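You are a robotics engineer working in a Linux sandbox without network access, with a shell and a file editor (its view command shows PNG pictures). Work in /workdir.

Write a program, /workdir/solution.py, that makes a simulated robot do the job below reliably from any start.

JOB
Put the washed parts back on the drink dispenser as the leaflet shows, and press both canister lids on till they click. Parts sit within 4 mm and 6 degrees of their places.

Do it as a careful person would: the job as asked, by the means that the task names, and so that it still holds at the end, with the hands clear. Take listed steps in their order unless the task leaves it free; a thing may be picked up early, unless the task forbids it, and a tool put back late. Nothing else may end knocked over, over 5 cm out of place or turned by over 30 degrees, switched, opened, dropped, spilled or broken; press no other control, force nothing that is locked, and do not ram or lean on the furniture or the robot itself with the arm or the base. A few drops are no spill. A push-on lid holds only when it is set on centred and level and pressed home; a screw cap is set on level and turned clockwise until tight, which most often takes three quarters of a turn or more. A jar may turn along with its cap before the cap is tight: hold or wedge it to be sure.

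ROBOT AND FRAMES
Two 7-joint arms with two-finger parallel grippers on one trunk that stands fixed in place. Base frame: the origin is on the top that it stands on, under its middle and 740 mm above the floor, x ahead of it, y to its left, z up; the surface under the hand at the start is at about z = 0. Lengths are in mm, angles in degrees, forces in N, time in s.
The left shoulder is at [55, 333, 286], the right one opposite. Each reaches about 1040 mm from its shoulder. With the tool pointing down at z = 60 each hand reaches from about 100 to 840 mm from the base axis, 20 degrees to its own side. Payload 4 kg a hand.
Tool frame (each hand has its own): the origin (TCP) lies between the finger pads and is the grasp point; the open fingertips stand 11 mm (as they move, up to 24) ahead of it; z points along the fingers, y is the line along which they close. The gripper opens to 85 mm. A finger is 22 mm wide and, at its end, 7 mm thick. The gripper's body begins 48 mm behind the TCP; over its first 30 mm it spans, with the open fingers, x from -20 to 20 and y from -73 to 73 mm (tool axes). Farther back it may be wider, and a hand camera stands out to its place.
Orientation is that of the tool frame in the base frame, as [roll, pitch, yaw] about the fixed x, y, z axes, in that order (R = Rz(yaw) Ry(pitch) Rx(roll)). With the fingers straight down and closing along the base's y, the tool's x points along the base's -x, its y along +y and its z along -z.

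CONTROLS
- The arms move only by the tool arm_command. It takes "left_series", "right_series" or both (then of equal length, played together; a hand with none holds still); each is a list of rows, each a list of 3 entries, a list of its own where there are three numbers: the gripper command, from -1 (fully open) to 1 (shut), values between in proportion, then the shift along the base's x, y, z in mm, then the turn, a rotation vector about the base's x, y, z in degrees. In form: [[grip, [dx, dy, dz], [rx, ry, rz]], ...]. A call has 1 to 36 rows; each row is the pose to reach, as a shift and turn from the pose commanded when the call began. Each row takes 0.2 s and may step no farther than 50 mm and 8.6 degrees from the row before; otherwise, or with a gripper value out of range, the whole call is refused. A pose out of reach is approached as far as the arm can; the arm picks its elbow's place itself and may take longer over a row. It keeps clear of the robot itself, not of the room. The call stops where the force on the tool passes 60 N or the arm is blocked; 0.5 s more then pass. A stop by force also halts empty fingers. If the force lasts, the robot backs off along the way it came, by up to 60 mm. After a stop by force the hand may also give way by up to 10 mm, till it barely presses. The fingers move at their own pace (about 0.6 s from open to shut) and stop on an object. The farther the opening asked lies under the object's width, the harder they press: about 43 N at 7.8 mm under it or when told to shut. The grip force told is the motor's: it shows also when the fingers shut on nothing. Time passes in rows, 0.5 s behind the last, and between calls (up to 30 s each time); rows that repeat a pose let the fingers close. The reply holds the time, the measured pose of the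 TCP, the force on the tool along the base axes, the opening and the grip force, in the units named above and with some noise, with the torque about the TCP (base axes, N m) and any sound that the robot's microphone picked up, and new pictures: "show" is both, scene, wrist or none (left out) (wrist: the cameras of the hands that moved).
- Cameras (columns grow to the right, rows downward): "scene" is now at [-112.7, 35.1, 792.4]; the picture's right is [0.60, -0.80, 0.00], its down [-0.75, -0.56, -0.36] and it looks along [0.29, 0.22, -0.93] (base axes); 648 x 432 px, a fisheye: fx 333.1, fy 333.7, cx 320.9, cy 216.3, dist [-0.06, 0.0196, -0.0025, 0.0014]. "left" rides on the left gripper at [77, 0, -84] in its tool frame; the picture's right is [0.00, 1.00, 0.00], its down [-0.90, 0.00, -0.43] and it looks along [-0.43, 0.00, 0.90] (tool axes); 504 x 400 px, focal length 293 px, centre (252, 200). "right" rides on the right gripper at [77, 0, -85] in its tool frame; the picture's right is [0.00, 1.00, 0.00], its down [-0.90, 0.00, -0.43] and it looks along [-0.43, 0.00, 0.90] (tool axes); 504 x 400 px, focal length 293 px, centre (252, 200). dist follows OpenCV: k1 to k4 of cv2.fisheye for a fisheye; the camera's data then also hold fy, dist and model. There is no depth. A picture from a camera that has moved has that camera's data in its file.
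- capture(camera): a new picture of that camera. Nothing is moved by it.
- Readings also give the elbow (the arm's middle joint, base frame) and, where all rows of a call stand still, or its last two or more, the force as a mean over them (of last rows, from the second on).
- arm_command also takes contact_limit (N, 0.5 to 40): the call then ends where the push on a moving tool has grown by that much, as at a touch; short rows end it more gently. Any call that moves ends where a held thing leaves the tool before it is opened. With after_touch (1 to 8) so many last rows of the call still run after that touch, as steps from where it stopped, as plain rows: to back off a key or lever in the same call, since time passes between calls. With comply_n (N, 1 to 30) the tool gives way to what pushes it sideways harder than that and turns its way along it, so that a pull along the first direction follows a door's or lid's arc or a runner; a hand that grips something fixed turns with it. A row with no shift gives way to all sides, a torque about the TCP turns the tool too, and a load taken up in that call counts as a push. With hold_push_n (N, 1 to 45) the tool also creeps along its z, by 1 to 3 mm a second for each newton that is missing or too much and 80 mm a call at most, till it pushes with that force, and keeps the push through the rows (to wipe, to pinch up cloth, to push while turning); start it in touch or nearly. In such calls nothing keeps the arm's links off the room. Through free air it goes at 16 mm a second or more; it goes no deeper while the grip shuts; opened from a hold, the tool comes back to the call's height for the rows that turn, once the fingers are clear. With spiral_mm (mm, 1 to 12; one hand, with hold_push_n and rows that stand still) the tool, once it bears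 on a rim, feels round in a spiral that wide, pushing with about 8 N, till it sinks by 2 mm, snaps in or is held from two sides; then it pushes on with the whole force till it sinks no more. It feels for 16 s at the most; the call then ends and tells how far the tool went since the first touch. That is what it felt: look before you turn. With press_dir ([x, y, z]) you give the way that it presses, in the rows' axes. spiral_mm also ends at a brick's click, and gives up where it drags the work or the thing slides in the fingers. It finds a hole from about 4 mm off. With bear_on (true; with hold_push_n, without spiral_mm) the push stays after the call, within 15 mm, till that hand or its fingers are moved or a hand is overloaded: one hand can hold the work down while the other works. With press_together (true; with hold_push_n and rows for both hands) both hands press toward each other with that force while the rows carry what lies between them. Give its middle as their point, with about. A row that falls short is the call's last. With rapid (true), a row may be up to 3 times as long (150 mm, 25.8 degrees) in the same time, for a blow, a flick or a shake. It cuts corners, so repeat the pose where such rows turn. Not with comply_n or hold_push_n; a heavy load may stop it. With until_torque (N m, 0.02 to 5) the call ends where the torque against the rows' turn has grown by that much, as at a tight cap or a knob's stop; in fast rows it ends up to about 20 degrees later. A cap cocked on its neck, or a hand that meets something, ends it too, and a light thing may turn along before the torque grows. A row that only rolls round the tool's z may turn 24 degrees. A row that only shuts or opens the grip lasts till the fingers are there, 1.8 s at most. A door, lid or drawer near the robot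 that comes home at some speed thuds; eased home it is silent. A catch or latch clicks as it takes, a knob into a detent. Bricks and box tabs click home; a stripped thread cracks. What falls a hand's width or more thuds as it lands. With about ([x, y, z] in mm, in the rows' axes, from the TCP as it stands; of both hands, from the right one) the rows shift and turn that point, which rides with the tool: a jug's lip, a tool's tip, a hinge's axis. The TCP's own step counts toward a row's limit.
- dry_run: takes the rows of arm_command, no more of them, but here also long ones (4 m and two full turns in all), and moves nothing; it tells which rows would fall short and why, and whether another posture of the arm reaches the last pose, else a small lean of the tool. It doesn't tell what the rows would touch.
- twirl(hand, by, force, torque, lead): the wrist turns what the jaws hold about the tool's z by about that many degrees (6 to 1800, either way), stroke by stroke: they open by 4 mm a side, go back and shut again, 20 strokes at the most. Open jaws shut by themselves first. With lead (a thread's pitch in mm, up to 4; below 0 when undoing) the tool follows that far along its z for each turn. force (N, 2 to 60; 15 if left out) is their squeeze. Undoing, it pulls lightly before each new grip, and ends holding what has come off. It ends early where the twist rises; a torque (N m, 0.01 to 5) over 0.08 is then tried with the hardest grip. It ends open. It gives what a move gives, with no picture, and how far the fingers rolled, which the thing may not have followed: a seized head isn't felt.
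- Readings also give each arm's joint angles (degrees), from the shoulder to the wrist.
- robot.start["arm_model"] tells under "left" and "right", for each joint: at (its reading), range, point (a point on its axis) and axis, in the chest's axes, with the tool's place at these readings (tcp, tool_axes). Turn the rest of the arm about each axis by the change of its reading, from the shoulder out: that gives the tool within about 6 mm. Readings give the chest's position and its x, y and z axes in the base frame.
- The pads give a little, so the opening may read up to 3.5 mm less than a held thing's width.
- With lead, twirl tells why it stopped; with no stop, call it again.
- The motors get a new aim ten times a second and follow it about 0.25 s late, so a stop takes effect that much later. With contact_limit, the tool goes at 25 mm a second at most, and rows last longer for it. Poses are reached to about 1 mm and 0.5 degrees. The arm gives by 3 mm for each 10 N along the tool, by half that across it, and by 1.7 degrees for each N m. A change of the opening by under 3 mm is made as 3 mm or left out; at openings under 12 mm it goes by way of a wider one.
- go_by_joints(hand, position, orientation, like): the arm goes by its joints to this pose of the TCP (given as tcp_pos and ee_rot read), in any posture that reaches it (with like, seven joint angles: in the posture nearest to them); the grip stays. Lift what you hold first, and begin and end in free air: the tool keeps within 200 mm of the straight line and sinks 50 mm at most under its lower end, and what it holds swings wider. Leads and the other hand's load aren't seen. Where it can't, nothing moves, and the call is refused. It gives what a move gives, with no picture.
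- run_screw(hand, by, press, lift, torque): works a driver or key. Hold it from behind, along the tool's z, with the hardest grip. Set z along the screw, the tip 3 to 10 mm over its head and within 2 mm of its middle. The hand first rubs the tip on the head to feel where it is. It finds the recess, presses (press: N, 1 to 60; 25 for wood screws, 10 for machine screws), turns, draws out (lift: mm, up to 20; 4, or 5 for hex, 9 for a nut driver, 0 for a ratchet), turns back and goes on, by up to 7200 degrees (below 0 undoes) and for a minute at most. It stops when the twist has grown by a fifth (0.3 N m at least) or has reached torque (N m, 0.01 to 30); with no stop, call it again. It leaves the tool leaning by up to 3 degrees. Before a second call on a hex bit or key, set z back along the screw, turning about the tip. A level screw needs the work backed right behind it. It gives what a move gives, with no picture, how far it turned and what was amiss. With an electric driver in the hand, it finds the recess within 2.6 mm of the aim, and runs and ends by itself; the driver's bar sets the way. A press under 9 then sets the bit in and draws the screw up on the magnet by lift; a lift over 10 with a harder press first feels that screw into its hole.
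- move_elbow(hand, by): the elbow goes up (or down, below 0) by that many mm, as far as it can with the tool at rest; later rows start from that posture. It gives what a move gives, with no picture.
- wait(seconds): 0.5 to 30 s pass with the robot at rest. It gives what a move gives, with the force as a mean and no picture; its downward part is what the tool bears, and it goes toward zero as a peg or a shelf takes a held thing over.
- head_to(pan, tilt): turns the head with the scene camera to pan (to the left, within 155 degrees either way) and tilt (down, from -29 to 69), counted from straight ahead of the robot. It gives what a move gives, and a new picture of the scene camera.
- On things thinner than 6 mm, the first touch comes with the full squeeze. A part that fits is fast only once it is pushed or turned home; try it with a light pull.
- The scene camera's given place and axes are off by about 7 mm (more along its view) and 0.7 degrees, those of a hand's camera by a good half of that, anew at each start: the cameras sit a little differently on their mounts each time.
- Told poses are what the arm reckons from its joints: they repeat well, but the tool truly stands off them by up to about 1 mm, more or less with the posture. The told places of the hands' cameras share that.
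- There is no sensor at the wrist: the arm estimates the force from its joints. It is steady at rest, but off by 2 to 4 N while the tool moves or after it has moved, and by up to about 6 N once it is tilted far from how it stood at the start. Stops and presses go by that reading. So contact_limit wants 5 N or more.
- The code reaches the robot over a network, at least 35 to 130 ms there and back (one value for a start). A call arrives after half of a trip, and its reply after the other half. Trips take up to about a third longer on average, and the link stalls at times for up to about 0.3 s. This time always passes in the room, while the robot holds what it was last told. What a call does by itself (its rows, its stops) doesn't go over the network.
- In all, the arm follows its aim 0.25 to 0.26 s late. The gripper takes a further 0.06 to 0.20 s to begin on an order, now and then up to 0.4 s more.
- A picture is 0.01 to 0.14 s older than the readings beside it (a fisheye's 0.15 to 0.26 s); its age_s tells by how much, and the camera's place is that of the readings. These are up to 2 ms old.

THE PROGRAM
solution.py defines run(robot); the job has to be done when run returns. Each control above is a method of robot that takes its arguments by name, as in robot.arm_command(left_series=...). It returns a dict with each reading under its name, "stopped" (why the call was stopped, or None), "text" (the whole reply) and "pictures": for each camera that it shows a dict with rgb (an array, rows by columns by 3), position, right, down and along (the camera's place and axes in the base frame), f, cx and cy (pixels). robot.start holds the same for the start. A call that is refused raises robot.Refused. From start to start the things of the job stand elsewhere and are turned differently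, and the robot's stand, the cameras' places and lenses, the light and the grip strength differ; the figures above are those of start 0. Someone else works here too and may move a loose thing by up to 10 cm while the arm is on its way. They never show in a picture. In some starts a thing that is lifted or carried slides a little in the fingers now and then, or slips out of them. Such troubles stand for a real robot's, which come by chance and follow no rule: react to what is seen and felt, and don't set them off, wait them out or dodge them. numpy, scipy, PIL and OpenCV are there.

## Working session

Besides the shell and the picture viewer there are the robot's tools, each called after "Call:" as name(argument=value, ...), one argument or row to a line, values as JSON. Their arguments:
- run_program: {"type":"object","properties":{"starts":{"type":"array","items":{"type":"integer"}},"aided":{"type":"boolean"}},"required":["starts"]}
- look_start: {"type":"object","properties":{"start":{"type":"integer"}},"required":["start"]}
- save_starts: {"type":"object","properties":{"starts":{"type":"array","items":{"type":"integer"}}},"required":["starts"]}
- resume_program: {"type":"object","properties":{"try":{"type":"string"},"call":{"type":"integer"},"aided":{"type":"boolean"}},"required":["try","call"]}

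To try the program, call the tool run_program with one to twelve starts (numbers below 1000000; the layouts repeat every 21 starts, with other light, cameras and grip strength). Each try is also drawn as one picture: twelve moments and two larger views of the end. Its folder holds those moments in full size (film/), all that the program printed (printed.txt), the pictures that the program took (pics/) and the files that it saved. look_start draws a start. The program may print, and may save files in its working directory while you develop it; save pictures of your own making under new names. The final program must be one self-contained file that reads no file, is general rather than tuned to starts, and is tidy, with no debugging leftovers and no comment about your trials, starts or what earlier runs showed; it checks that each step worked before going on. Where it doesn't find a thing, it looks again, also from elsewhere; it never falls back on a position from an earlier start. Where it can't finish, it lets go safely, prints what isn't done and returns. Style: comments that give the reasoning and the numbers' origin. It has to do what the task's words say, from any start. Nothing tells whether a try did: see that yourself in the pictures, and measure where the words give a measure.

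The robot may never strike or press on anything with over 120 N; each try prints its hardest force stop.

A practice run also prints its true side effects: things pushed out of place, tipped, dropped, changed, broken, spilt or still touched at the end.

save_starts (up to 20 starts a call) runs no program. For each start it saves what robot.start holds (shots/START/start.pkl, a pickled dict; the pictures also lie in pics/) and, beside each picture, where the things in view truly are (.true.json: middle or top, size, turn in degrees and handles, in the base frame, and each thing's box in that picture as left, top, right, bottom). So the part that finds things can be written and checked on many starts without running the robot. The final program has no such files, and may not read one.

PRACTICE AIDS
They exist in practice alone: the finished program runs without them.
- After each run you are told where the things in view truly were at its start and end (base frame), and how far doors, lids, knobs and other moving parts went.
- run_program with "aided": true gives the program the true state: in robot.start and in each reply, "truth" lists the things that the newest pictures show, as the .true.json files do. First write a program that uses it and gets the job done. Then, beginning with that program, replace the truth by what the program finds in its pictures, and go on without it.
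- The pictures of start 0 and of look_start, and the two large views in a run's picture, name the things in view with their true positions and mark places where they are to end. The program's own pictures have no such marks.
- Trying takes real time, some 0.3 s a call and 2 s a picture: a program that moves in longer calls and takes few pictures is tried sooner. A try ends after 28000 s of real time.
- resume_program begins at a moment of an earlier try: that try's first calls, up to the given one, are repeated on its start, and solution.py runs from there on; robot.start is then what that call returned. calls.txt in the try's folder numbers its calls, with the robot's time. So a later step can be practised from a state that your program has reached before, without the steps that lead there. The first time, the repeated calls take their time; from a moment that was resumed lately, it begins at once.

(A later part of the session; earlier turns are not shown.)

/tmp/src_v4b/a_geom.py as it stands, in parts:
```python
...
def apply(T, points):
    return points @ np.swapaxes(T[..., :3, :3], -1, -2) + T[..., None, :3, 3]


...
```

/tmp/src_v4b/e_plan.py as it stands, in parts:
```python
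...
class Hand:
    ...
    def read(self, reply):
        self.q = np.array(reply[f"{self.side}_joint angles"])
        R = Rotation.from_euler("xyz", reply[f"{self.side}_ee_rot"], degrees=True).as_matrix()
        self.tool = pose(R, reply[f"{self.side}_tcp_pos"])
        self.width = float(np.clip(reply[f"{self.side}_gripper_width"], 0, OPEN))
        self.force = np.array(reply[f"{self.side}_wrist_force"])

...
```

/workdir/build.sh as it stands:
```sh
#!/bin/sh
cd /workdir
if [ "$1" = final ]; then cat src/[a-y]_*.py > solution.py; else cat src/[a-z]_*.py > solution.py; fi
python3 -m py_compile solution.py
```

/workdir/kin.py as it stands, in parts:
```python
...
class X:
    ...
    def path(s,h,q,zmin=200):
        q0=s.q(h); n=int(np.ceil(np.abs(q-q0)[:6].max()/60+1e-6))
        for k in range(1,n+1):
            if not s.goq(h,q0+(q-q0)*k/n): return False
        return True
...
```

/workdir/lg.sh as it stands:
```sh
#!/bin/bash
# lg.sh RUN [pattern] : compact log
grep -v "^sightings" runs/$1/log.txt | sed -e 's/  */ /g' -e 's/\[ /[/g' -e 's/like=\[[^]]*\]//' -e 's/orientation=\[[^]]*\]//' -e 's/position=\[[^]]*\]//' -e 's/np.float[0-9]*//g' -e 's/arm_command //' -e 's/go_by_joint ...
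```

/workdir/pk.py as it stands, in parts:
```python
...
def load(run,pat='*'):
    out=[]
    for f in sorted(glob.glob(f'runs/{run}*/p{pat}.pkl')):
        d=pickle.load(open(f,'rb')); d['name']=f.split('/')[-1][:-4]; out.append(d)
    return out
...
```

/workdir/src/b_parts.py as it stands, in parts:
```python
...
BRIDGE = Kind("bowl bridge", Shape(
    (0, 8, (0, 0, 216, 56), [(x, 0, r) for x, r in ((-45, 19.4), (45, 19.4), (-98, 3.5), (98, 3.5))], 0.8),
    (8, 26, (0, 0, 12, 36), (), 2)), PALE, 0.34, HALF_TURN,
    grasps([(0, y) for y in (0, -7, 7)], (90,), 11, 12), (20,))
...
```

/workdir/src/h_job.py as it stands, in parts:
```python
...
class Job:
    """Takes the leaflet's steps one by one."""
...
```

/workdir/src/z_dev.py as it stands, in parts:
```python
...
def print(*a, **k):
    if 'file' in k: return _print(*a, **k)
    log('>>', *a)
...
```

View /tmp/seq.png

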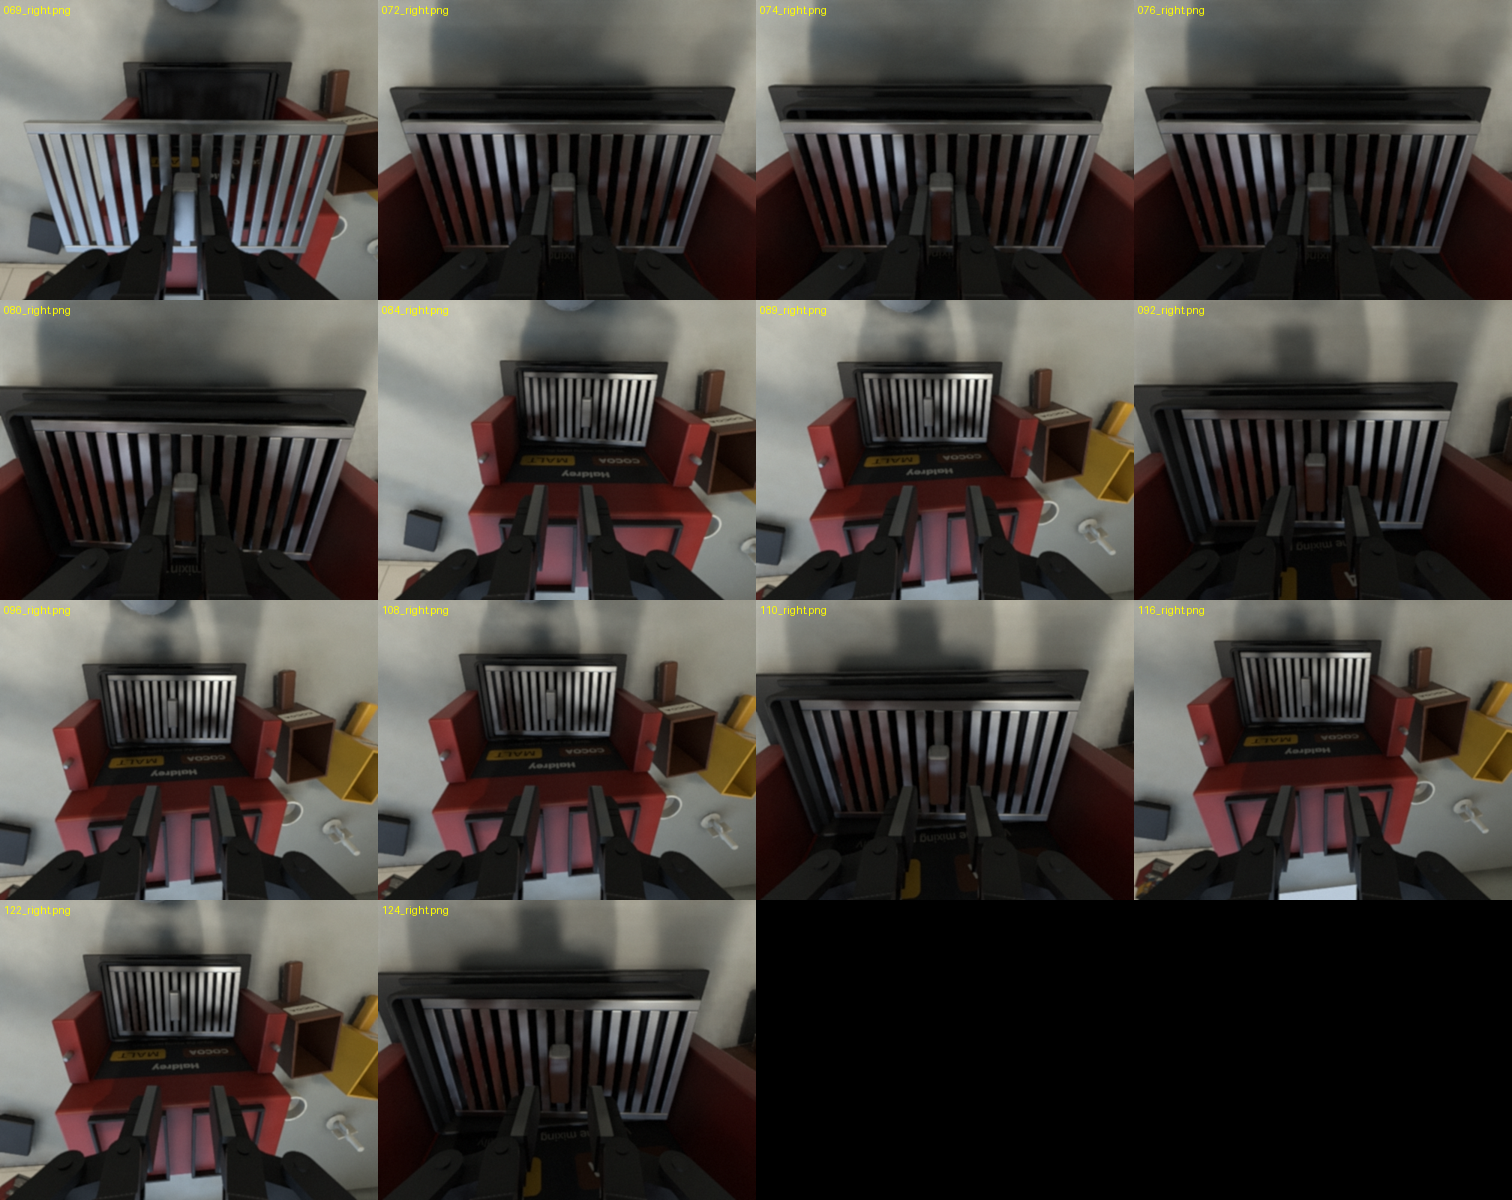

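```bash
cd /workdir && python3 - <<'E'
import glob, json, numpy as np
from scipy.spatial.transform import Rotation
np.set_printoptions(precision=1, suppress=True)
Rc=np.array([[0,1,0],[-0.9,0,-0.43],[-0.43,0,0.9]]).T
for n in (69,72,74,76,80,84,89,92,108,110,122,124,135,137,148,150,152,223,225,227,231):
    j=json.load(open(f'/workdir/runs/058_start191/pics/{n:03d}_right.json'))
    R=np.array([j['right'],j['down'],j['along']]).T
    T=Rotation.from_matrix(R@Rotation.from_matrix(Rc).as_matrix().T)
    p=np.array(j['position'])-T.apply([77,0,-85])
    print(n,p,T.as_euler('xyz',degrees=True))
E
sed -n 52,110p runs/058_start191/calls.txt | tr '\n' ';'
```

```text
69 [220.1 325.5 232.8] [180.   -0.1 179.8]
72 [215.8 351.8  73.5] [180.   -0.1 179.7]
74 [216.7 352.3  74.6] [-180.    -0.2  179.7]
76 [215.5 351.8  73.3] [180.   -0.1 179.7]
80 [217.  354.1  62.2] [ 179.5   -0.1 -179.7]
84 [220.2 328.1 234.9] [ 180.     0.1 -179.7]
89 [217.7 348.  243.6] [ 172.6    0.3 -179.7]
92 [217.4 352.2  81.7] [ 173.3   -1.1 -179.8]
108 [220.1 349.1 243.8] [ 173.4    2.  -179.9]
110 [221.4 351.5  81.2] [173.7   2.1 179.7]
122 [220.3 349.2 242.6] [173.9   1.9 179.9]
124 [221.5 352.   82.6] [173.6   2.4 179.9]
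135 [213.5 348.9 243.9] [ 173.6   -2.2 -179.3]
137 [214.1 352.4  82.5] [ 173.8   -1.5 -179.8]
148 [221.1 348.9 243.2] [ 173.6    2.1 -179.9]
150 [221.  352.1  82.1] [173.6   2.1 179.6]
152 [221.  352.2  59.6] [ 172.9    1.2 -179.7]
223 [207.7 348.9  75.2] [-180.    -4.2  179.9]
225 [208.4 350.6  76.1] [180.   -4.1 179.9]
227 [209.1 350.1  75.3] [179.9  -3.9 179.5]
231 [208.8 350.5  61.1] [180.   -3.9 179.5]
52 154.7 s capture;53 163.0 s arm_command;54 163.1 s capture;55 164.8 s arm_command;56 164.9 s capture;57 166.6 s arm_command;58 166.7 s capture;59 168.4 s arm_command;60 170.2 s arm_command;61 171.0 s arm_command;62 171.1 s capture;63 173.3 s arm_command;64 177.1 s arm_command;65 177.2 s capture;66 191.3 s go_by_joints;67 192.8 s go_by_joints;68 194.3 s arm_command;69 194.4 s capture;70 201.7 s arm_command;71 201.8 s capture;72 203.1 s arm_command;73 206.6 s arm_command;74 208.7 s go_by_joints;75 208.8 s capture;76 215.1 s arm_command;77 215.9 s arm_command;78 217.3 s arm_command;79 218.2 s arm_command;80 219.5 s arm_command;81 220.4 s arm_command;82 232.5 s arm_command;83 233.4 s arm_command;84 235.5 s go_by_joints;85 235.6 s capture;86 242.9 s arm_command;87 243.0 s capture;88 244.7 s arm_command;89 248.4 s arm_command;90 264.2 s go_by_joints;91 264.3 s capture;92 271.1 s arm_command;93 271.9 s arm_command;94 274.4 s arm_command;95 292.1 s go_by_joints;96 292.2 s capture;97 299.5 s arm_command;98 299.6 s capture;99 301.4 s arm_command;100 305.2 s arm_command;101 321.7 s go_by_joints;102 321.8 s capture;103 328.2 s arm_command;104 329.0 s arm_command;105 331.6 s arm_command;106 348.0 s go_by_joints;107 348.0 s capture;108 355.5 s arm_command;109 355.6 s capture;110 357.2 s arm_command;
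```

```bash
cd /workdir && ls -d runs/0*_start* | sed -e 's/runs\///' -e 's/_start.*//' | uniq -c | tr '\n' ' '; echo; for r in runs/0*_start*; do [ -f $r/log.txt ] && echo $r; done | sed -e 's/runs\///' -e 's/_start.*//' | uniq -c | tr '\n' ' '; echo; cat src/d_vision.py | sed -n 150,251p
```

```text
      1 002       1 004       1 005       1 006       1 007       1 008       1 009       2 010       1 011       1 012       1 013       1 014       1 015       1 016       2 017       4 018       1 019       1 020       4 021       8 022       1 023       8 024       8 025       8 026       6 027       4 028       3 029      10 030      10 031      11 032       1 033       1 034       1 035      12 036      12 037       4 038       4 039       4 040       2 041      12 042       1 043      10 044       3 045       3 046       1 047       1 048       1 049       1 050       1 051       1 052      12 053       1 054       1 055       1 056       1 057      12 058 
      2 010       1 011       1 012       1 016       2 017       4 018       4 021       8 022       8 024       8 025       8 026       6 027       4 028       3 029      10 030       1 033       4 038       4 039       4 040       2 041       1 043      10 044       3 045       3 046       1 047       1 048       1 049       1 050       1 051       1 052 
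    """Moves things and mounts till the models' edges lie on the pictures' (Gauss-Newton).

    sights: pairs of a thing and a view. freedom: for each body that may move, how far it is likely to
    be off, as three shifts and three turns in its own frame. tolerances: pixels, one for each round.
    """
    if not sights:
        return
    bodies = list(freedom)
    starts = [body.T for body in bodies]
    stiffness = 1 / (np.concatenate([freedom[body] for body in bodies]) + 1e-3) ** 2
    x = np.zeros(len(stiffness))
    for turn, tolerance in enumerate(tolerances):
        if turn % 3 == 0:
            shown = [view.edges(thing, others) for thing, view in sights]
        H, g = np.diag(stiffness), -stiffness * x
        for (thing, view), (points, tangents, _) in zip(sights, shown):
            if len(points) < 8:
                continue
            pixels, normals, scale = view.trace(thing.T, points, tangents)
            gap, weight = view.match(pixels, normals, tolerance)
            weight = weight / (1 + (2 * gap / tolerance) ** 2) * np.minimum(scale * thing.shape.step / 10, 1)
            local = inv(view.camera) @ thing.T
            seen = apply(local, points)
            rate = np.stack([((view.lens(seen + step) - pixels) * normals).sum(1) for step in np.eye(3) / 10], 1) * 10
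            J = np.zeros((len(points), len(x)))
            for body, lever, push in ((thing, points, rate @ local[:3, :3]), (view.mount, seen, -rate)):
                if body in freedom:
                    i = 6 * bodies.index(body)
                    J[:, i:i + 6] = np.c_[push, np.radians(np.cross(lever, push))]
            H += J.T @ (J * weight[:, None])
            g += J.T @ (weight * gap)
        x += np.linalg.solve(H, g)
        for body, start, six in zip(bodies, starts, x.reshape(-1, 6)):
            body.T = start @ nudge(six)


def settle(thing, views, others):
    """Takes one of the poses that a thing is easily mistaken for, if the pictures clearly speak for it."""
    others = [other for other in others if other is not thing]
    for T in [thing.T @ mistake for mistake in thing.kind.mistakes]:
        rival = Thing(thing.kind, T)
        fit([(rival, view) for view in views], {rival: [2, 2, 0, 0, 0, 1]}, [3, 2, 1.5], others)
        if sum(view.evidence(rival, others) - view.evidence(thing, others) for view in views) > 10:
            thing.T = rival.T


def locate(view, thing, others, freedom, surprises):
    """Fits a thing where it is expected, unless the picture clearly speaks for one of some surprises.

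    surprises: triples of the poses to try, the freedom to fit them with, and the support they must gain.
    """
    points, tangents, _ = view.edges(thing, others)
    _, normals, scale = view.trace(thing.T, points, tangents)
    lines, trials = blur(view.lines, 2.5), [(thing.T, freedom, 0)]
    for poses, loose, handicap in surprises if len(points) > 12 else ():
        pixels = view.project(apply(poses, points))
        scores = (sample(lines, pixels) * doubled(normals)).sum(2) @ scale
        for _ in range(min(4, len(poses) // 4)):  # the best few that look different
            best = scores.argmax()
            trials.append((poses[best], loose, handicap))
            scores[norm(pixels - pixels[best], axis=2).mean(1) < 4] = -np.inf
    results = []
    for T, loose, handicap in trials:
        thing.T = T
        fit([(thing, view)], {thing: loose}, [5, 3, 2, 2, 1.5, 1.5], others)
        results.append((view.support(thing, others)[0] - handicap, thing.T))
    thing.T = max(results, key=lambda result: result[0])[1]


def candidates(view, shape, rest, yaws, centre, reach, cell, count):
    """The likeliest poses of a shape that rests in a given way, within a square on the counter.

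    A level slice of the room looks the same wherever a thing stands in it. So the picture's edge
    directions are laid out on a grid for each height, and each edge point of the model, at each yaw,
    adds one shifted window of these grids to the score of all places at once.
    """
    half = int(reach / cell)
    rim = int(norm(np.abs(shape.middle) + shape.half) / cell) + int(norm(rest[:2, 3]) / cell) + 2
    ticks = np.arange(-half - rim, half + rim + 1) * cell
    grid = np.stack(np.meshgrid(centre[0] + ticks, centre[1] + ticks, [0], indexing="ij"), -1)[:, :, 0]
    spread = max(0.6, 0.6 * cell * view.focal[0] / norm(view.eye - [*centre, 0]))
    lines, slices, scores = blur(view.lines, spread), {}, []
    for yaw in yaws:
        T = at(*centre, 0, yaw) @ rest
        points, tangents = shape.edges(apply(inv(T), view.eye)[0])
        points, tangents = (part[::len(points) // 120 + 1] for part in (points, tangents))
        _, normals, scale = view.trace(T, points, tangents)
        cells = np.round((apply(T, points) - [*centre, 0]) / cell).astype(int) + [rim, rim, 0]
        score = np.zeros((2 * half + 1, 2 * half + 1), np.float32)
        for (i, j, level), weights in zip(cells, doubled(normals) * scale[:, None] / scale.sum()):
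            if level not in slices:
                slices[level] = cv2.split(sample(lines, view.project(grid + [0, 0, level * cell])))
            for layer, weight in zip(slices[level], weights):
                cv2.scaleAdd(layer[i:i + len(score), j:j + len(score)], weight, score, score)
        scores.append(score)
    best = np.max(scores, 0)
    peaks = np.argwhere(best == cv2.dilate(best, np.ones((7, 7))))
    peaks = peaks[np.argsort(-best[tuple(peaks.T)])[:count]]
    return [(best[i, j], at(*grid[i + rim, j + rim], yaws[np.argmax([s[i, j] for s in scores])]) @ rest)
            for i, j in peaks]
```

```bash
cd /workdir && cat > /tmp/gridstat.py <<'E'
import glob, pickle, numpy as np, sys
sys.path.insert(0,'/workdir')
np.set_printoptions(precision=1, suppress=True, linewidth=200)
from scipy.spatial.transform import Rotation
def yawT(x,y,yaw):
    c,s=np.cos(np.radians(yaw)),np.sin(np.radians(yaw)); return np.array([[c,-s,x],[s,c,y],[0,0,1]])
rows=[]
for d in sorted(glob.glob('runs/0[2-4]*_start*')):
    fs=sorted(glob.glob(d+'/v0[0-4]*.pkl'))
    if not fs: continue
    prev=None; last=None
    for f in fs:
        try: v=pickle.load(open(f,'rb'))
        except Exception: break
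        if not v.get('truth') or 'hands' not in v: continue
        h=[h for h in v['hands'] if h[0]==v['side']]
        if not h: continue
        h=h[0]; tr={t['name']:t for t in v['truth']}
        if h[4] and h[4][0]=='cup grid' and all(k in tr for k in('cup grid','drink dispenser')) and 45<tr['cup grid']['centre'][2]<60:
            th={a:T for a,T,s in v['things']}
            if 'drip pan' in tr: pan=tr['drip pan']['centre']
            else: continue
            D=tr['drink dispenser']; Di=np.linalg.inv(yawT(*D['centre'][:2],D['yaw']))
            loc=lambda c:(Di@[c[0],c[1],1])[:2]-[0,-50]
            De=np.linalg.inv(th['dispenser']); 
            G=h[2]@h[4][1]
            last=(d[5:],v['side'],'pan true',loc(pan),'pan est',(De@th['drip pan'])[:2,3]-[0,-50],'grid true',loc(tr['cup grid']['centre']),'grid est',(De@G)[:2,3]-[0,-50], 'D err', (Di@[*th['dispenser'][:2,3],1])[:2], 'G err', loc(G[:2,3])-loc(tr['cup grid']['centre']))
    if last: rows.append(last)
for r in rows[-24:]: print(*r)
for side in ('left','right'):
    R=[r for r in rows if r[1]==side]
    if R:
        e=np.array([np.r_[r[5]-r[3], r[7]-r[3], r[11], r[13]] for r in R]); print(side,len(R),'pan est-true, grid-pan true, Derr, Gerr mean',e.mean(0),'sd',e.std(0))
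E
python3 /tmp/gridstat.py
```

```text
030_start61 left pan true [-1. -1.] pan est [-0.7 -0.5] grid true [0. 0.] grid est [-0.3 -0.4] D err [-0.4  0.7] G err [-0.7  0.4]
030_start62 right pan true [1. 0.] pan est [ 0.7 -1.1] grid true [1. 0.] grid est [ 1.  -0.9] D err [0.  0.6] G err [-0.1 -0.3]
030_start63 right pan true [0. 0.] pan est [0.9 0.5] grid true [0. 2.] grid est [-0.2  1.4] D err [ 0.5 -0.3] G err [ 0.6 -0.9]
030_start64 left pan true [ 1. -1.] pan est [ 1.  -0.5] grid true [1. 0.] grid est [ 1.6 -0.3] D err [-0.6  0.6] G err [-0.   0.3]
030_start66 left pan true [ 0. -1.] pan est [-0.3 -0.1] grid true [0. 1.] grid est [-0.4  0. ] D err [0.3 0.5] G err [-0.  -0.5]
030_start67 left pan true [ 1. -2.] pan est [ 0.4 -1. ] grid true [ 0. -0.] grid est [ 0.3 -0.1] D err [0.1 0.3] G err [0.3 0.1]
030_start68 right pan true [-1.  0.] pan est [-1.3 -0.1] grid true [-1.  0.] grid est [-1.1 -0.5] D err [-0.5 -0.7] G err [-0.4 -1.2]
030_start69 right pan true [ 0. -1.] pan est [-0.6 -0.2] grid true [0. 0.] grid est [-0.5 -0.6] D err [0.1 0.4] G err [-0.4 -0.2]
030_start70 left pan true [ 1. -1.] pan est [0.5 0.2] grid true [0. 1.] grid est [-0.1  0.8] D err [0.4 0.1] G err [ 0.1 -0. ]
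033_start117 left pan true [ 0. -0.] pan est [-1.3  0.7] grid true [-1. -0.] grid est [-1.6  0.8] D err [0.2 0.3] G err [-0.6  1.1]
041_start12 left pan true [ 0. -1.] pan est [-0.2 -1.3] grid true [ 0. -1.] grid est [-0.4 -0.8] D err [0.4 0.3] G err [0.1 0.5]
041_start9 right pan true [ 0. -1.] pan est [ 0.7 -0.2] grid true [2. 0.] grid est [1.  0.4] D err [1.2 0.2] G err [0.6 0.6]
044_start210 right pan true [ 0. -2.] pan est [ 0.5 -1.1] grid true [ 0. -1.] grid est [ 0.3 -0.8] D err [-0.6 -0.1] G err [-0.3  0.1]
044_start211 right pan true [0. 0.] pan est [-0.  -0.4] grid true [0. 0.] grid est [-0.1 -0.7] D err [ 0.3 -0.3] G err [ 0.4 -1.1]
044_start213 left pan true [-1. -1.] pan est [-0.3 -0.3] grid true [-1. -1.] grid est [-0.5 -0.5] D err [-0.4  0. ] G err [0.1 0.5]
044_start214 left pan true [-1. -1.] pan est [-2.1 -0.5] grid true [-2. -0.] grid est [-2.1 -0.2] D err [0.1 0.3] G err [0.1 0.1]
044_start215 right pan true [-2.  0.] pan est [-1.9  0. ] grid true [-2.  0.] grid est [-2.1 -0.1] D err [0.3 0.4] G err [0.2 0.4]
044_start216 right pan true [ 0. -1.] pan est [0.6 0.2] grid true [1. 1.] grid est [ 0.8 -0.1] D err [0.7 0.4] G err [ 0.6 -0.7]
044_start217 left pan true [ 0. -1.] pan est [-1.1 -0.6] grid true [-1. -0.] grid est [-0.7 -0.5] D err [-0.1  0.7] G err [0.1 0.2]
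044_start218 left pan true [ 0. -1.] pan est [-0.4 -0.6] grid true [ 0. -1.] grid est [-0.3 -1.6] D err [-0.1  0.7] G err [-0.4  0.1]
044_start219 right pan true [ 0. -1.] pan est [-0.2 -0.8] grid true [0. 0.] grid est [-0.3 -0.5] D err [0.2 0.2] G err [-0.1 -0.4]
046_start0 right pan true [0. 0.] pan est [0.5 0.2] grid true [0. 0.] grid est [ 0.2 -0.2] D err [-0.2  0.7] G err [-0.1  0.5]
046_start12 left pan true [ 2. -1.] pan est [ 1.3 -1. ] grid true [ 1. -0.] grid est [ 0.9 -0.8] D err [0.5 0.2] G err [ 0.3 -0.6]
046_start7 left pan true [ 0. -1.] pan est [-0.3  0.1] grid true [0. 1.] grid est [-0.4  0.6] D err [0.7 0.5] G err [0.3 0.1]
left 34 pan est-true, grid-pan true, Derr, Gerr mean [-0.3  0.3 -0.4  0.5  0.1  0.3  0.   0.2] sd [0.6 0.5 0.7 0.8 0.4 0.5 0.4 0.4]
right 34 pan est-true, grid-pan true, Derr, Gerr mean [ 0.   0.2  0.1  0.4  0.1  0.1  0.1 -0. ] sd [0.6 0.6 0.7 0.7 0.4 0.5 0.4 0.7]
```

```bash
cd /workdir && cat /tmp/z_dev_clean.py > src/z_dev.py && cat >> src/z_dev.py <<'E'

_step = Job.step
def step(self, kind, seat):
    if kind is BRIDGE: return False
    return _step(self, kind, seat)
Job.step = step
E
grep -n "DROPS" src/z_dev.py; ./build.sh
```

```text
63:DROPS = {}
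67:    how = DROPS.pop(plan.thing.kind.name, None)
```

Call:
run_program(
  starts=[191,176,178],
  aided=true,
)

```text
start 191: the program ran to its end; ended at 176 s after 72 calls; force stops 0; side effects: none; picture: runs/059_start191/film.png
truly, at the start (base frame, mm): drip pan middle [203.0, -80.0, 12.0], turned -31.0 degrees; cup grid middle [190.0, 132.0, 11.0], turned 16.0 degrees; bowl bridge middle [452.0, 263.0, 13.0], turned -91.0 degrees; mixing funnel middle [406.0, 551.0, 23.0], turned -13.0 degrees; steam hood middle [-11.0, 677.0, 10.0], turned 98.0 degrees; cocoa canister middle [238.0, 522.0, 45.0], turned -81.0 degrees; powder rotor middle [495.0, 695.0, 37.0], turned 25.0 degrees; mixing funnel middle [185.0, 864.0, 23.0], turned 88.0 degrees; steam hood middle [-9.0, 412.0, 10.0], turned 83.0 degrees; malt canister middle [285.0, 641.0, 45.0], turned -103.0 degrees; powder rotor middle [360.0, 794.0, 37.0], turned 58.0 degrees; canister lid middle [456.0, 65.0, 10.0], turned 68.0 degrees; canister lid middle [371.0, -51.0, 10.0], turned 49.0 degrees; leaflet middle [644.0, 18.0, 133.0], turned -92.0 degrees; drink dispenser middle [270.0, 350.0, 87.0], turned -90.0 degrees
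truly, at the end (base frame, mm): drip pan middle [219.0, 350.0, 24.0], turned 90.0 degrees; cup grid middle [220.0, 352.0, 38.0], turned 90.0 degrees; bowl bridge middle [452.0, 263.0, 13.0], turned -91.0 degrees; mixing funnel middle [406.0, 551.0, 23.0], turned -13.0 degrees; steam hood middle [-11.0, 677.0, 10.0], turned 98.0 degrees; cocoa canister middle [238.0, 522.0, 45.0], turned -81.0 degrees; powder rotor middle [495.0, 695.0, 37.0], turned 25.0 degrees; mixing funnel middle [185.0, 864.0, 23.0], turned 88.0 degrees; steam hood middle [-9.0, 412.0, 10.0], turned 83.0 degrees; malt canister middle [285.0, 641.0, 45.0], turned -103.0 degrees; powder rotor middle [360.0, 794.0, 37.0], turned 58.0 degrees; canister lid middle [456.0, 65.0, 10.0], turned 68.0 degrees; canister lid middle [371.0, -51.0, 10.0], turned 49.0 degrees; leaflet middle [644.0, 18.0, 133.0], turned -92.0 degrees

start 176: the program ran to its end; ended at 180 s after 66 calls; force stops 0; side effects: none; picture: runs/059_start176/film.png
truly, at the start (base frame, mm): drip pan middle [298.0, 250.0, 12.0], turned 0.0 degrees; cup grid middle [360.0, 383.0, 11.0], turned -6.0 degrees; bowl bridge middle [324.0, 492.0, 13.0], turned 1.0 degrees; mixing funnel middle [517.0, 744.0, 23.0], turned -57.0 degrees; steam hood middle [107.0, 896.0, 10.0], turned 173.0 degrees; cocoa canister middle [573.0, 916.0, 45.0], turned 57.0 degrees; powder rotor middle [275.0, 829.0, 37.0], turned 104.0 degrees; mixing funnel middle [285.0, 1037.0, 23.0], turned -146.0 degrees; steam hood middle [379.0, 1170.0, 10.0], turned 64.0 degrees; malt canister middle [343.0, 911.0, 45.0], turned -83.0 degrees; powder rotor middle [84.0, 744.0, 37.0], turned -108.0 degrees; canister lid middle [456.0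, 208.0, 10.0], turned -147.0 degrees; canister lid middle [231.0, 111.0, 10.0], turned 143.0 degrees; tiffin lid middle [365.0, 2.0, 10.0], turned -90.0 degrees; medium tiffin tin middle [263.0, -95.0, 24.0], turned -90.0 degrees; tiffin handle middle [358.0, -165.0, 21.0], turned -90.0 degrees
truly, at the end (base frame, mm): drip pan middle [270.0, 649.0, 24.0], turned -90.0 degrees; cup grid middle [270.0, 649.0, 38.0], turned -90.0 degrees; bowl bridge middle [324.0, 492.0, 13.0], turned 1.0 degrees; mixing funnel middle [517.0, 744.0, 23.0], turned -57.0 degrees; steam hood middle [107.0, 896.0, 10.0], turned 173.0 degrees; cocoa canister middle [573.0, 916.0, 45.0], turned 57.0 degrees; powder rotor middle [275.0, 829.0, 37.0], turned 104.0 degrees; malt canister middle [343.0, 911.0, 45.0], turned -83.0 degrees; powder rotor middle [84.0, 744.0, 37.0], turned -108.0 degrees; canister lid middle [456.0, 208.0, 10.0], turned -147.0 degrees; canister lid middle [231.0, 111.0, 10.0], turned 143.0 degrees; drink dispenser middle [320.0, 650.0, 87.0], turned -90.0 degrees; medium tiffin tin middle [263.0, -95.0, 24.0], turned -90.0 degrees; tiffin lid middle [365.0, 2.0, 10.0], turned -90.0 degrees; tiffin handle middle [358.0, -165.0, 21.0], turned -90.0 degrees

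start 178: the program ran to its end; ended at 202 s after 87 calls; force stops 0; side effects: none; picture: runs/059_start178/film.png
truly, at the start (base frame, mm): drip pan middle [298.0, -150.0, 12.0], turned 0.0 degrees; cup grid middle [296.0, -22.0, 11.0], turned -2.0 degrees; bowl bridge middle [402.0, 90.0, 13.0], turned 2.0 degrees; mixing funnel middle [157.0, 705.0, 23.0], turned 65.0 degrees; steam hood middle [563.0, 366.0, 10.0], turned 99.0 degrees; cocoa canister middle [258.0, 415.0, 45.0], turned -91.0 degrees; powder rotor middle [517.0, 587.0, 37.0], turned 113.0 degrees; mixing funnel middle [304.0, 763.0, 23.0], turned 89.0 degrees; malt canister middle [294.0, 572.0, 45.0], turned 155.0 degrees; powder rotor middle [397.0, 708.0, 37.0], turned -177.0 degrees; canister lid middle [462.0, -15.0, 10.0], turned 57.0 degrees; canister lid middle [118.0, -147.0, 10.0], turned -106.0 degrees; drink dispenser middle [320.0, 250.0, 87.0], turned -90.0 degrees; leaflet middle [662.0, -71.0, 133.0], turned -89.0 degrees
truly, at the end (base frame, mm): drip pan middle [271.0, 250.0, 24.0], turned 90.0 degrees; cup grid middle [271.0, 251.0, 38.0], turned 90.0 degrees; bowl bridge middle [402.0, 90.0, 13.0], turned 2.0 degrees; steam hood middle [563.0, 366.0, 10.0], turned 99.0 degrees; cocoa canister middle [258.0, 415.0, 45.0], turned -91.0 degrees; powder rotor middle [517.0, 587.0, 37.0], turned 113.0 degrees; mixing funnel middle [304.0, 763.0, 23.0], turned 89.0 degrees; malt canister middle [294.0, 572.0, 45.0], turned 155.0 degrees; powder rotor middle [397.0, 708.0, 37.0], turned -177.0 degrees; canister lid middle [462.0, -15.0, 10.0], turned 57.0 degrees; canister lid middle [118.0, -147.0, 10.0], turned -106.0 degrees; leaflet middle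 [662.0, -71.0, 133.0], turned -89.0 degrees; drink dispenser middle [320.0, 250.0, 87.0], turned -90.0 degrees
```

```bash
cd /workdir && cp keep/final_v5.py solution.py; ./lg.sh 059_start191 | grep -v view | tail -24 | cut -c1-200; echo; ./lg.sh 059_start178 | grep -v view | tail -20 | cut -c1-200
```

```text
 #56 152s J right    -> [273.4 243. 242.6] q [70. 45. 1. 50. -1. 84. 68.] w 12.0 F [0.5 0.1 -2.8] 
 #57 155s J right    -> [221.9 322.8 230.9] q [75. 59. -4. 24. 4. 97. 103.] w 12.0 F [-0.1 0.6 -0.5] 
 #58 155s capture camera=right 
measure 1.1s in hand [-0.1 -2.7 33.5] [-90. -0. 179.8] err ([-0.3, -0.4, 0.4, -0.2], 0) ('dispenser', [-0.1, -0.5, -0. , -0. ])
 #59 162s right 15 rows to 1.00 [-5. 27.6 -155.9] [0.1 0.2 0.3] cl=8 -> [216.5 349.6 74.6] q [76. 67. -2. 34. 1. 78. 103.] w 12.0 F [1.4 0.1 0.3] 
 #60 163s capture camera=right 
measure 1.4s in hand [-0. -2.2 33.4] [-90. -0. 179.8] err ([-0.3, -0.3, 0.2, 0.2], 0) ('dispenser', [-0.2, -0.1, -0. , -0.2])
 #61 165s right 2 rows to 1.00 [0.8 1.3 0.3] [-0.3 -0. -0.2] cl=8 -> [217.6 351.2 73.9] q [77. 68. -1. 32. 1. 80. 103.] w 12.0 F [-0.3 -0.7 0.3] 
 #62 165s capture camera=right 
measure 1.0s in hand [-0.1 -2.2 33.4] [-90. -0. 179.8] err ([-0.1, -0. , 0.5, 0.2], 0) ('dispenser', [-0.2, 0.2, -0. , -0. ])
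 #63 167s right 2 rows to 1.00 [-0.4 -0.1 1. ] [0.2 0.2 -0.1] cl=8 -> [217.2 351.3 75.8] q [76. 68. -2. 33. 1. 79. 103.] w 12.0 F [0.1 0.7 -0.1] 
 #64 168s capture camera=right 
measure 1.0s in hand [-0. -2.2 33.4] [-90. -0. 179.8] err ([-0.6, 0.4, 0.4, 0.2], 0) ('dispenser', [-0.4, 0.1, -0. , -0.1])
 #65 170s right 2 rows to 1.00 [-0.1 -0.2 -0.9] [-0.3 -0. -0.2] cl=8 -> [217. 350.5 74.1] q [76. 68. -2. 32. 1. 80. 103.] w 12.0 F [1.3 0.8 0.2] 
 #66 171s right 6 rows to 1.00 [0.1 0.6 -16.2] [0.3 -0.1 0.1] cl=8 -> [217. 351.7 60.4] q [76. 69. -2. 34. 1. 77. 103.] w 12.0 F [-1.2 -0.3 3.2] 
 #67 172s right 1 rows to 1.00 [-0.1 0.6 2.5] [0. 0. 0.] -> [217. 351.4 60.5] q [76. 69. -2. 34. 1. 77. 103.] w 12.0 F [-1.2 0.1 -0.7] 
 #68 172s capture camera=right 
measure 1.0s in hand [-0.1 -2.3 33.4] [-90. -0.1 179.8] err ([-0.8, 0.4, 0.1, -0.1], 0) ('dispenser', [-0.5, -0.1, -0. , 0. ])
 #69 174s right 4 rows to 0.58 [0. 0. 0.] [0. 0. 0.] -> [217.1 351.7 60.9] q [76. 69. -2. 34. 1. 78. 103.] w 18.5 F [-1. 0.2 0.1] 
 #70 177s right 16 rows to 0.58 [4.6 -27.7 170.1] [0. 0. 0.] -> [221.8 324.6 230.8] q [75. 59. -3. 23. 2. 97. 103.] w 18.5 F [0.1 1.8 0.5] 
 #71 177s capture camera=right 
inspected cup grid [-2.2 -0.3 0. -0. 0. -0.1]
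 #72 180s J right    -> [401.3 61.9 440.3] q [48. 32. -1. 37. 0. 110. 103.] w 18.5 F [-0.4 -0.2 0. ] 
>> Not done: bowl bridge, mixing funnel, mixing funnel, steam hood, steam hood, cocoa canister, malt canister, powder rotor, powder rotor, canister lid, canister lid

measure 1.3s in hand [0.3 -4.3 33.8] [-89.9 0.1 -176.1] err ([0.7, 0.8, -0.2, 0.2], 0) ('dispenser', [0.9, 1.7, 0. , -0.1])
 #75 191s right 13 rows to 1.00 [9.6 2.4 -142.3] [-0.2 -0.1 0.1] cl=8 -> [266.7 251.5 74.8] q [72. 53. -1. 66. 5. 60. 105.] w 12.0 F [1.4 -1.1 -2.3] 
 #76 192s capture camera=right 
measure 1.5s in hand [0.3 -4.2 33.9] [-89.9 0.1 -176.1] err ([1. , -0.3, 0.9, 0.2], 0) ('dispenser', [1.2, 0.6, 0. , -0.2])
 #77 194s right 2 rows to 1.00 [0.7 -0.9 0.6] [0.2 0.2 0.1] cl=8 -> [267.4 251.1 76.1] q [72. 53. -1. 66. 5. 59. 105.] w 12.0 F [0.2 -1.3 -1.6] 
 #78 195s capture camera=right 
measure 1.1s in hand [0.2 -4.2 33.9] [-89.9 0.1 -176.1] err ([0.6, 0.5, 0.1, 0.1], 0) ('dispenser', [1.1, 0.7, 0. , -0.1])
 #79 197s right 2 rows to 1.00 [-0.1 -0.4 -0.7] [-0.2 -0.1 0.2] cl=8 -> [267.9 250.6 75.3] q [72. 53. -1. 66. 5. 60. 106.] w 12.0 F [1.4 -0.9 -1.9] 
 #80 198s capture camera=right 
measure 1.1s in hand [0.2 -4.2 33.9] [-89.8 0.2 -176.1] err ([0.2, -0.2, 0.4, 0.4], 0) ('dispenser', [1.1, 0.6, 0. , -0.1])
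 #81 200s right 6 rows to 1.00 [-0.6 0. -16.9] [0. 0.1 -0.1] cl=8 -> [267.2 250.8 60.8] q [72. 54. -1. 67. 6. 58. 105.] w 12.0 F [-0.6 -1.9 3.9] 
 #82 201s right 1 rows to 1.00 [-0.1 0.2 2.4] [0. 0. 0.] -> [267.2 250.8 60.9] q [72. 54. -1. 67. 6. 58. 105.] w 12.0 F [-0.1 -1.4 0.8] 
 #83 201s capture camera=right 
measure 1.1s in hand [0.2 -4.2 33.8] [-89.8 0.2 -176.1] err ([0.5, 0.2, 0.1, 0.5], 0) ('dispenser', [1.2, 0.7, 0. , 0. ])
 #84 204s right 4 rows to 0.58 [0. 0. 0.] [0. 0. 0.] -> [267.2 250.8 60.8] q [72. 54. -1. 67. 6. 58. 105.] w 18.0 F [-0.2 -0.6 0.6] 
 #85 206s right 14 rows to 0.58 [-9. 0. 156.9] [0. 0. 0.] -> [257.4 250.7 218.4] q [72. 45. -2. 55. 5. 78. 106.] w 18.0 F [-0.6 -0.9 -0.5] 
 #86 207s capture camera=right 
inspected cup grid [-1.5 0.6 0. -0. 0. 0.4]
 #87 210s J right    -> [447.2 17.8 340.3] q [41. 30. -2. 61. 1. 90. 106.] w 18.0 F [-0.3 -0.3 0.2] 
>> Not done: bowl bridge, mixing funnel, mixing funnel, steam hood, steam hood, cocoa canister, malt canister, powder rotor, powder rotor, canister lid, canister lid
```

```bash
cd /workdir && grep -l "cup grid does not sit" runs/0*/printed.txt runs/0*/log.txt 2>/dev/null | tr '\n' ' '; echo; cat runs/0{31,32,36,37,42,53,58}_start*/printed.txt | sort | uniq -c | sort -rn; python3 - <<'E'
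import glob, json, numpy as np
from scipy.spatial.transform import Rotation
np.set_printoptions(precision=1, suppress=True)
Rc=np.array([[0,1,0],[-0.9,0,-0.43],[-0.43,0,0.9]]).T
for f in sorted(glob.glob('/workdir/runs/058_start176/pics/*_[lr]*.json'))[12:42]:
    j=json.load(open(f))
    R=np.array([j['right'],j['down'],j['along']]).T
    T=Rotation.from_matrix(R@Rotation.from_matrix(Rc).as_matrix().T)
    p=np.array(j['position'])-T.apply([77,0,-85])
    print(f[-14:-5],p,T.as_euler('xyz',degrees=True))
E
```

```text
runs/032_start117/printed.txt runs/037_start146/printed.txt runs/058_start176/printed.txt runs/058_start191/printed.txt 
     77 All parts are in place.
     13 the canister lid slipped out
     12 the cup grid is not where it was
     12 the bowl bridge is not where it was
     12 no grasp takes the cup grid to its place
     11 no grasp takes the powder rotor to its place
     10 the drip pan is not where it was
      9 the right arm was fell short
      9 the powder rotor slipped out
      8 the steam hood is not where it was
      8 the hand did not get down to the cup grid
      5 the mixing funnel is not where it was
      5 the cocoa canister slipped out
      4 the steam hood slipped out
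      4 the powder rotor is not where it was
      4 the malt canister is not where it was
      4 the dispenser does not stand quite where it seemed to
      4 the cup grid does not sit in its place
      3 the cup grid slipped out
      3 the cup grid could not be set down
      3 the cocoa canister is not where it was
      2 the mixing funnel slipped out
      2 the drip pan slipped out over its seat
      2 the drip pan slipped out
      2 the bowl bridge slipped out
      2 Not done: steam hood, cocoa canister, malt canister, powder rotor, powder rotor, canister lid, canister lid
      1 the steam hood is not to be seen
      1 the powder rotor could not be set down
      1 the hand did not get down to the steam hood
      1 the fingers did not close on the bowl bridge
      1 the drip pan could not be set down
      1 the canister lid slipped out over its seat
      1 the canister lid is not where it was
      1 the canister lid does not sit in its place
      1 lifting the cocoa canister stopped in row 7 (left hand): the held thing left the tool; the commanded pose is now the measured one
      1 Not done: powder rotor, canister lid, canister lid
      1 Not done: cup grid, bowl bridge, mixing funnel, mixing funnel, steam hood, steam hood, cocoa canister, malt canister, powder rotor, powder rotor, canister lid, canister lid
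/055_left [219.4 656.1 226.2] [-180.    24.    89.8]
/060_left [218.7 292.1 153.6] [-179.9   23.9   -0.3]
/062_left [217.8 292.4  58.8] [-179.9   23.9   -0.2]
/064_left [218.9 291.7  33.7] [179.7  23.9   0. ]
/072_left [219.2 656.1 226. ] [179.9  24.1  89.9]
/074_left [219.9 657.4 171.2] [-180.    24.    89.4]
/076_left [219.5 658.6 172.2] [180.   24.   89.4]
/078_left [219.9 657.8 172.1] [179.6  23.8  89.2]
/081_left [220.1 658.3  62.9] [-179.9   24.    89.4]
/083_left [219.9 658.3  64. ] [179.7  23.8  89.8]
/086_left [220.1 658.4  51.6] [179.9  24.2  89.2]
/090_left [219.6 658.1 231.8] [179.9  24.2  89.2]
/094_left [359.8 387.9 152.6] [180.    4.   83.6]
/097_left [360.4 388.4  56.3] [180.    4.   83.6]
/099_left [360.4 388.2  33.2] [180.    4.   83.6]
/105_left [256.8 650.8 216.9] [180.    3.9 179.5]
/107_left [265.9 652.7  74.4] [180.    3.8 179.5]
/109_left [266.9 653.4  74.1] [-179.6    4.1  179.5]
/113_left [266.8 654.4  62.1] [179.6   4.1 179.8]
/116_left [257.7 654.4 218.2] [-180.     4.3  179.8]
/120_left [254.6 652.8 221.1] [173.    4.9 179.3]
/122_left [267.2 652.6  83.2] [173.    4.8 179.3]
/124_left [266.  653.1  58.8] [172.8   4.1 179.3]
/129_left [256.6 652.1 217.3] [-180.     4.1  179.8]
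/131_left [264.6 652.5  74. ] [180.    4.  179.8]
/133_left [265.3 654.   73.9] [180.    4.  179.8]
/135_left [265.5 653.2  74.6] [-179.5    4.2  179.8]
/139_left [265.7 653.7  60.1] [180.    4.1 179.3]
/142_left [256.  653.6 217.7] [179.9   4.1 179.3]
/147_left [324.8 489.4 157.2] [180.   12.1 -88.9]
```

```bash
cd /workdir && python3 - <<'E'
import glob
for d,n in (('058_start176',113),('058_start191',80)):
    pics=[f.split('/')[-1] for f in sorted(glob.glob(f'runs/{d}/pics/*.png')) if not f.split('/')[-1].startswith('000')]
    k=[i for i,p in enumerate(pics) if int(p[:3])==n][0]
    calls=open(f'runs/{d}/calls.txt').read().split('\n')
    caps=[i for i,c in enumerate(calls) if 'capture' in c or 'head_to' in c]
    print(d, calls[caps[k]-5:caps[k]+3])
E
cat > solution.py <<'E'
import re
def show(tag, r):
    for h in ('left', 'right'):
        if r[h + '_gripper_width'] < 15 and r[h + '_tcp_pos'][2] < 120:
            print(tag, r[h + '_tcp_pos'], r[h + '_ee_rot'], 'w', r[h + '_gripper_width'], 'F', r[h + '_wrist_force'], 'M', r[h + '_torque'], r['stopped'], [(t['name'], t['centre'], t['tilt']) for t in r.get('truth') or [] if t['name'] in ('cup grid', 'drip pan')])
            return h
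def run(robot):
    h = show('start', robot.start)
    def go(tag, d, n, **k):
        r = robot.arm_command(**{h + '_series': [[1, [x * (i + 1) / n for x in d], [0, 0, 0]] for i in range(n)]}, show='wrist', **k); show(tag, r); return r
    go('ease', (0, 0, 4), 1)
    go('lift', (0, 0, 12), 2)
    for y in (-2, 1, 1, 1, -5):
        go('side', (0, y, 0), 1)
        go('down', (0, 0, -16), 6, contact_limit=8)
        go('lift', (0, 0, 16), 2)
E
```

```text
058_start176 ['86 210.2 s capture', '87 211.9 s arm_command', '88 212.0 s capture', '89 214.7 s arm_command', '90 215.5 s arm_command', '91 215.6 s capture', '92 217.9 s arm_command', '93 221.3 s arm_command']
058_start191 ['57 166.6 s arm_command', '58 166.7 s capture', '59 168.4 s arm_command', '60 170.2 s arm_command', '61 171.0 s arm_command', '62 171.1 s capture', '63 173.3 s arm_command', '64 177.1 s arm_command']
```

Call:
resume_program(
  try="058_start191",
  call=60,
  aided=true,
)

```text
start 191: the program ran to its end; ended at 190 s after 17 calls; force stops 0; side effects: cup grid is still touched; picture: runs/060_start191/film.png
truly, at the start (base frame, mm): drip pan middle [203.0, -80.0, 12.0], turned -31.0 degrees; cup grid middle [190.0, 132.0, 11.0], turned 16.0 degrees; bowl bridge middle [452.0, 263.0, 13.0], turned -91.0 degrees; mixing funnel middle [406.0, 551.0, 23.0], turned -13.0 degrees; steam hood middle [-11.0, 677.0, 10.0], turned 98.0 degrees; cocoa canister middle [238.0, 522.0, 45.0], turned -81.0 degrees; powder rotor middle [495.0, 695.0, 37.0], turned 25.0 degrees; mixing funnel middle [185.0, 864.0, 23.0], turned 88.0 degrees; steam hood middle [-9.0, 412.0, 10.0], turned 83.0 degrees; malt canister middle [285.0, 641.0, 45.0], turned -103.0 degrees; powder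 rotor middle [360.0, 794.0, 37.0], turned 58.0 degrees; canister lid middle [456.0, 65.0, 10.0], turned 68.0 degrees; canister lid middle [371.0, -51.0, 10.0], turned 49.0 degrees; leaflet middle [644.0, 18.0, 133.0], turned -92.0 degrees; drink dispenser middle [270.0, 350.0, 87.0], turned -90.0 degrees
truly, at the end (base frame, mm): drip pan middle [219.0, 349.0, 24.0], turned 90.0 degrees; cup grid middle [219.0, 347.0, 58.0], turned 90.0 degrees; bowl bridge middle [452.0, 263.0, 13.0], turned -91.0 degrees; mixing funnel middle [406.0, 551.0, 23.0], turned -13.0 degrees; steam hood middle [-11.0, 677.0, 10.0], turned 98.0 degrees; cocoa canister middle [238.0, 522.0, 45.0], turned -81.0 degrees; powder rotor middle [495.0, 695.0, 37.0], turned 25.0 degrees; mixing funnel middle [185.0, 864.0, 23.0], turned 88.0 degrees; steam hood middle [-9.0, 412.0, 10.0], turned 83.0 degrees; malt canister middle [285.0, 641.0, 45.0], turned -103.0 degrees; powder rotor middle [360.0, 794.0, 37.0], turned 58.0 degrees; canister lid middle [456.0, 65.0, 10.0], turned 68.0 degrees; canister lid middle [371.0, -51.0, 10.0], turned 49.0 degrees; drink dispenser middle [270.0, 350.0, 87.0], turned -90.0 degrees
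 [216.6, 348.7, 72.5] [180.0, 0.0, -179.8] w 12.0 F [-0.5, -0.5, -1.5] M [0.23, -0.35, 0.1] None [('drip pan', [219.0, 349.0, 24.0], 0), ('cup grid', [219.0, 348.0, 51.0], 0)]
side [216.7, 350.9, 72.4] [180.0, 0.0, -179.8] w 12.0 F [0.9, -0.9, -1.8] M [0.23, -0.08, 0.06] None [('drip pan', [219.0, 349.0, 24.0], 0), ('cup grid', [219.0, 351.0, 51.0], 0)]
down [217.3, 351.1, 63.7] [179.4, 0.1, -179.6] w 12.5 F [0.0, 1.3, 1.5] M [-0.12, -0.17, 0.12] stopped in row 6 (right hand): the force on the tool changed by as much as was asked; the commanded pose now lies on the row's line, as far along as the tool got [('drip pan', [219.0, 349.0, 24.0], 0), ('cup grid', [220.0, 351.0, 43.0], 3)]
lift [217.1, 350.8, 79.8] [-179.9, -0.1, -179.7] w 12.0 F [0.7, -0.8, -1.8] M [0.2, -0.12, 0.15] None [('drip pan', [219.0, 349.0, 24.0], 0), ('cup grid', [219.0, 351.0, 58.0], 1)]
side [216.4, 351.6, 78.6] [-179.9, -0.1, -179.7] w 12.0 F [0.7, -1.5, -1.0] M [0.37, -0.14, 0.16] None [('drip pan', [219.0, 349.0, 24.0], 0), ('cup grid', [219.0, 351.0, 57.0], 1)]
down [217.1, 352.5, 65.4] [179.6, 0.0, -179.7] w 12.0 F [-0.6, -1.3, 3.2] M [0.37, -0.52, 0.1] None [('drip pan', [219.0, 349.0, 24.0], 0), ('cup grid', [219.0, 353.0, 44.0], 2)]
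lift [216.6, 351.4, 79.5] [-179.9, -0.1, -179.7] w 12.0 F [0.3, -1.1, -1.5] M [0.32, -0.34, -0.03] None [('drip pan', [219.0, 349.0, 24.0], 0), ('cup grid', [219.0, 351.0, 58.0], 1)]
side [216.1, 352.2, 78.4] [-179.9, -0.1, -179.7] w 12.0 F [0.0, -0.5, -0.9] M [0.26, -0.4, 0.0] None [('drip pan', [219.0, 349.0, 24.0], 0), ('cup grid', [219.0, 352.0, 57.0], 1)]
down [217.0, 353.3, 65.2] [179.5, 0.0, -179.7] w 12.0 F [-0.1, 0.1, 3.4] M [0.4, -0.17, 0.08] None [('drip pan', [219.0, 349.0, 24.0], 0), ('cup grid', [219.0, 354.0, 44.0], 2)]
lift [216.9, 353.0, 79.1] [-179.9, -0.1, -179.7] w 12.0 F [1.6, -1.2, -1.2] M [0.27, 0.03, 0.07] None [('drip pan', [219.0, 349.0, 24.0], 0), ('cup grid', [219.0, 353.0, 58.0], 1)]
side [216.9, 347.9, 79.7] [-180.0, -0.1, -179.7] w 12.0 F [0.6, 0.9, -1.0] M [-0.02, -0.05, 0.04] None [('drip pan', [219.0, 349.0, 24.0], 0), ('cup grid', [219.0, 348.0, 58.0], 1)]
down [216.8, 347.8, 62.9] [-179.9, -0.1, -179.7] w 12.0 F [-0.3, 0.5, 0.4] M [0.04, -0.24, 0.12] None [('drip pan', [219.0, 349.0, 24.0], 0), ('cup grid', [219.0, 348.0, 42.0], 1)]
lift [216.7, 347.4, 79.3] [-180.0, -0.1, -179.7] w 12.0 F [0.6, 0.2, -1.4] M [0.06, -0.06, 0.02] None [('drip pan', [219.0, 349.0, 24.0], 0), ('cup grid', [219.0, 347.0, 58.0], 1)]
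```

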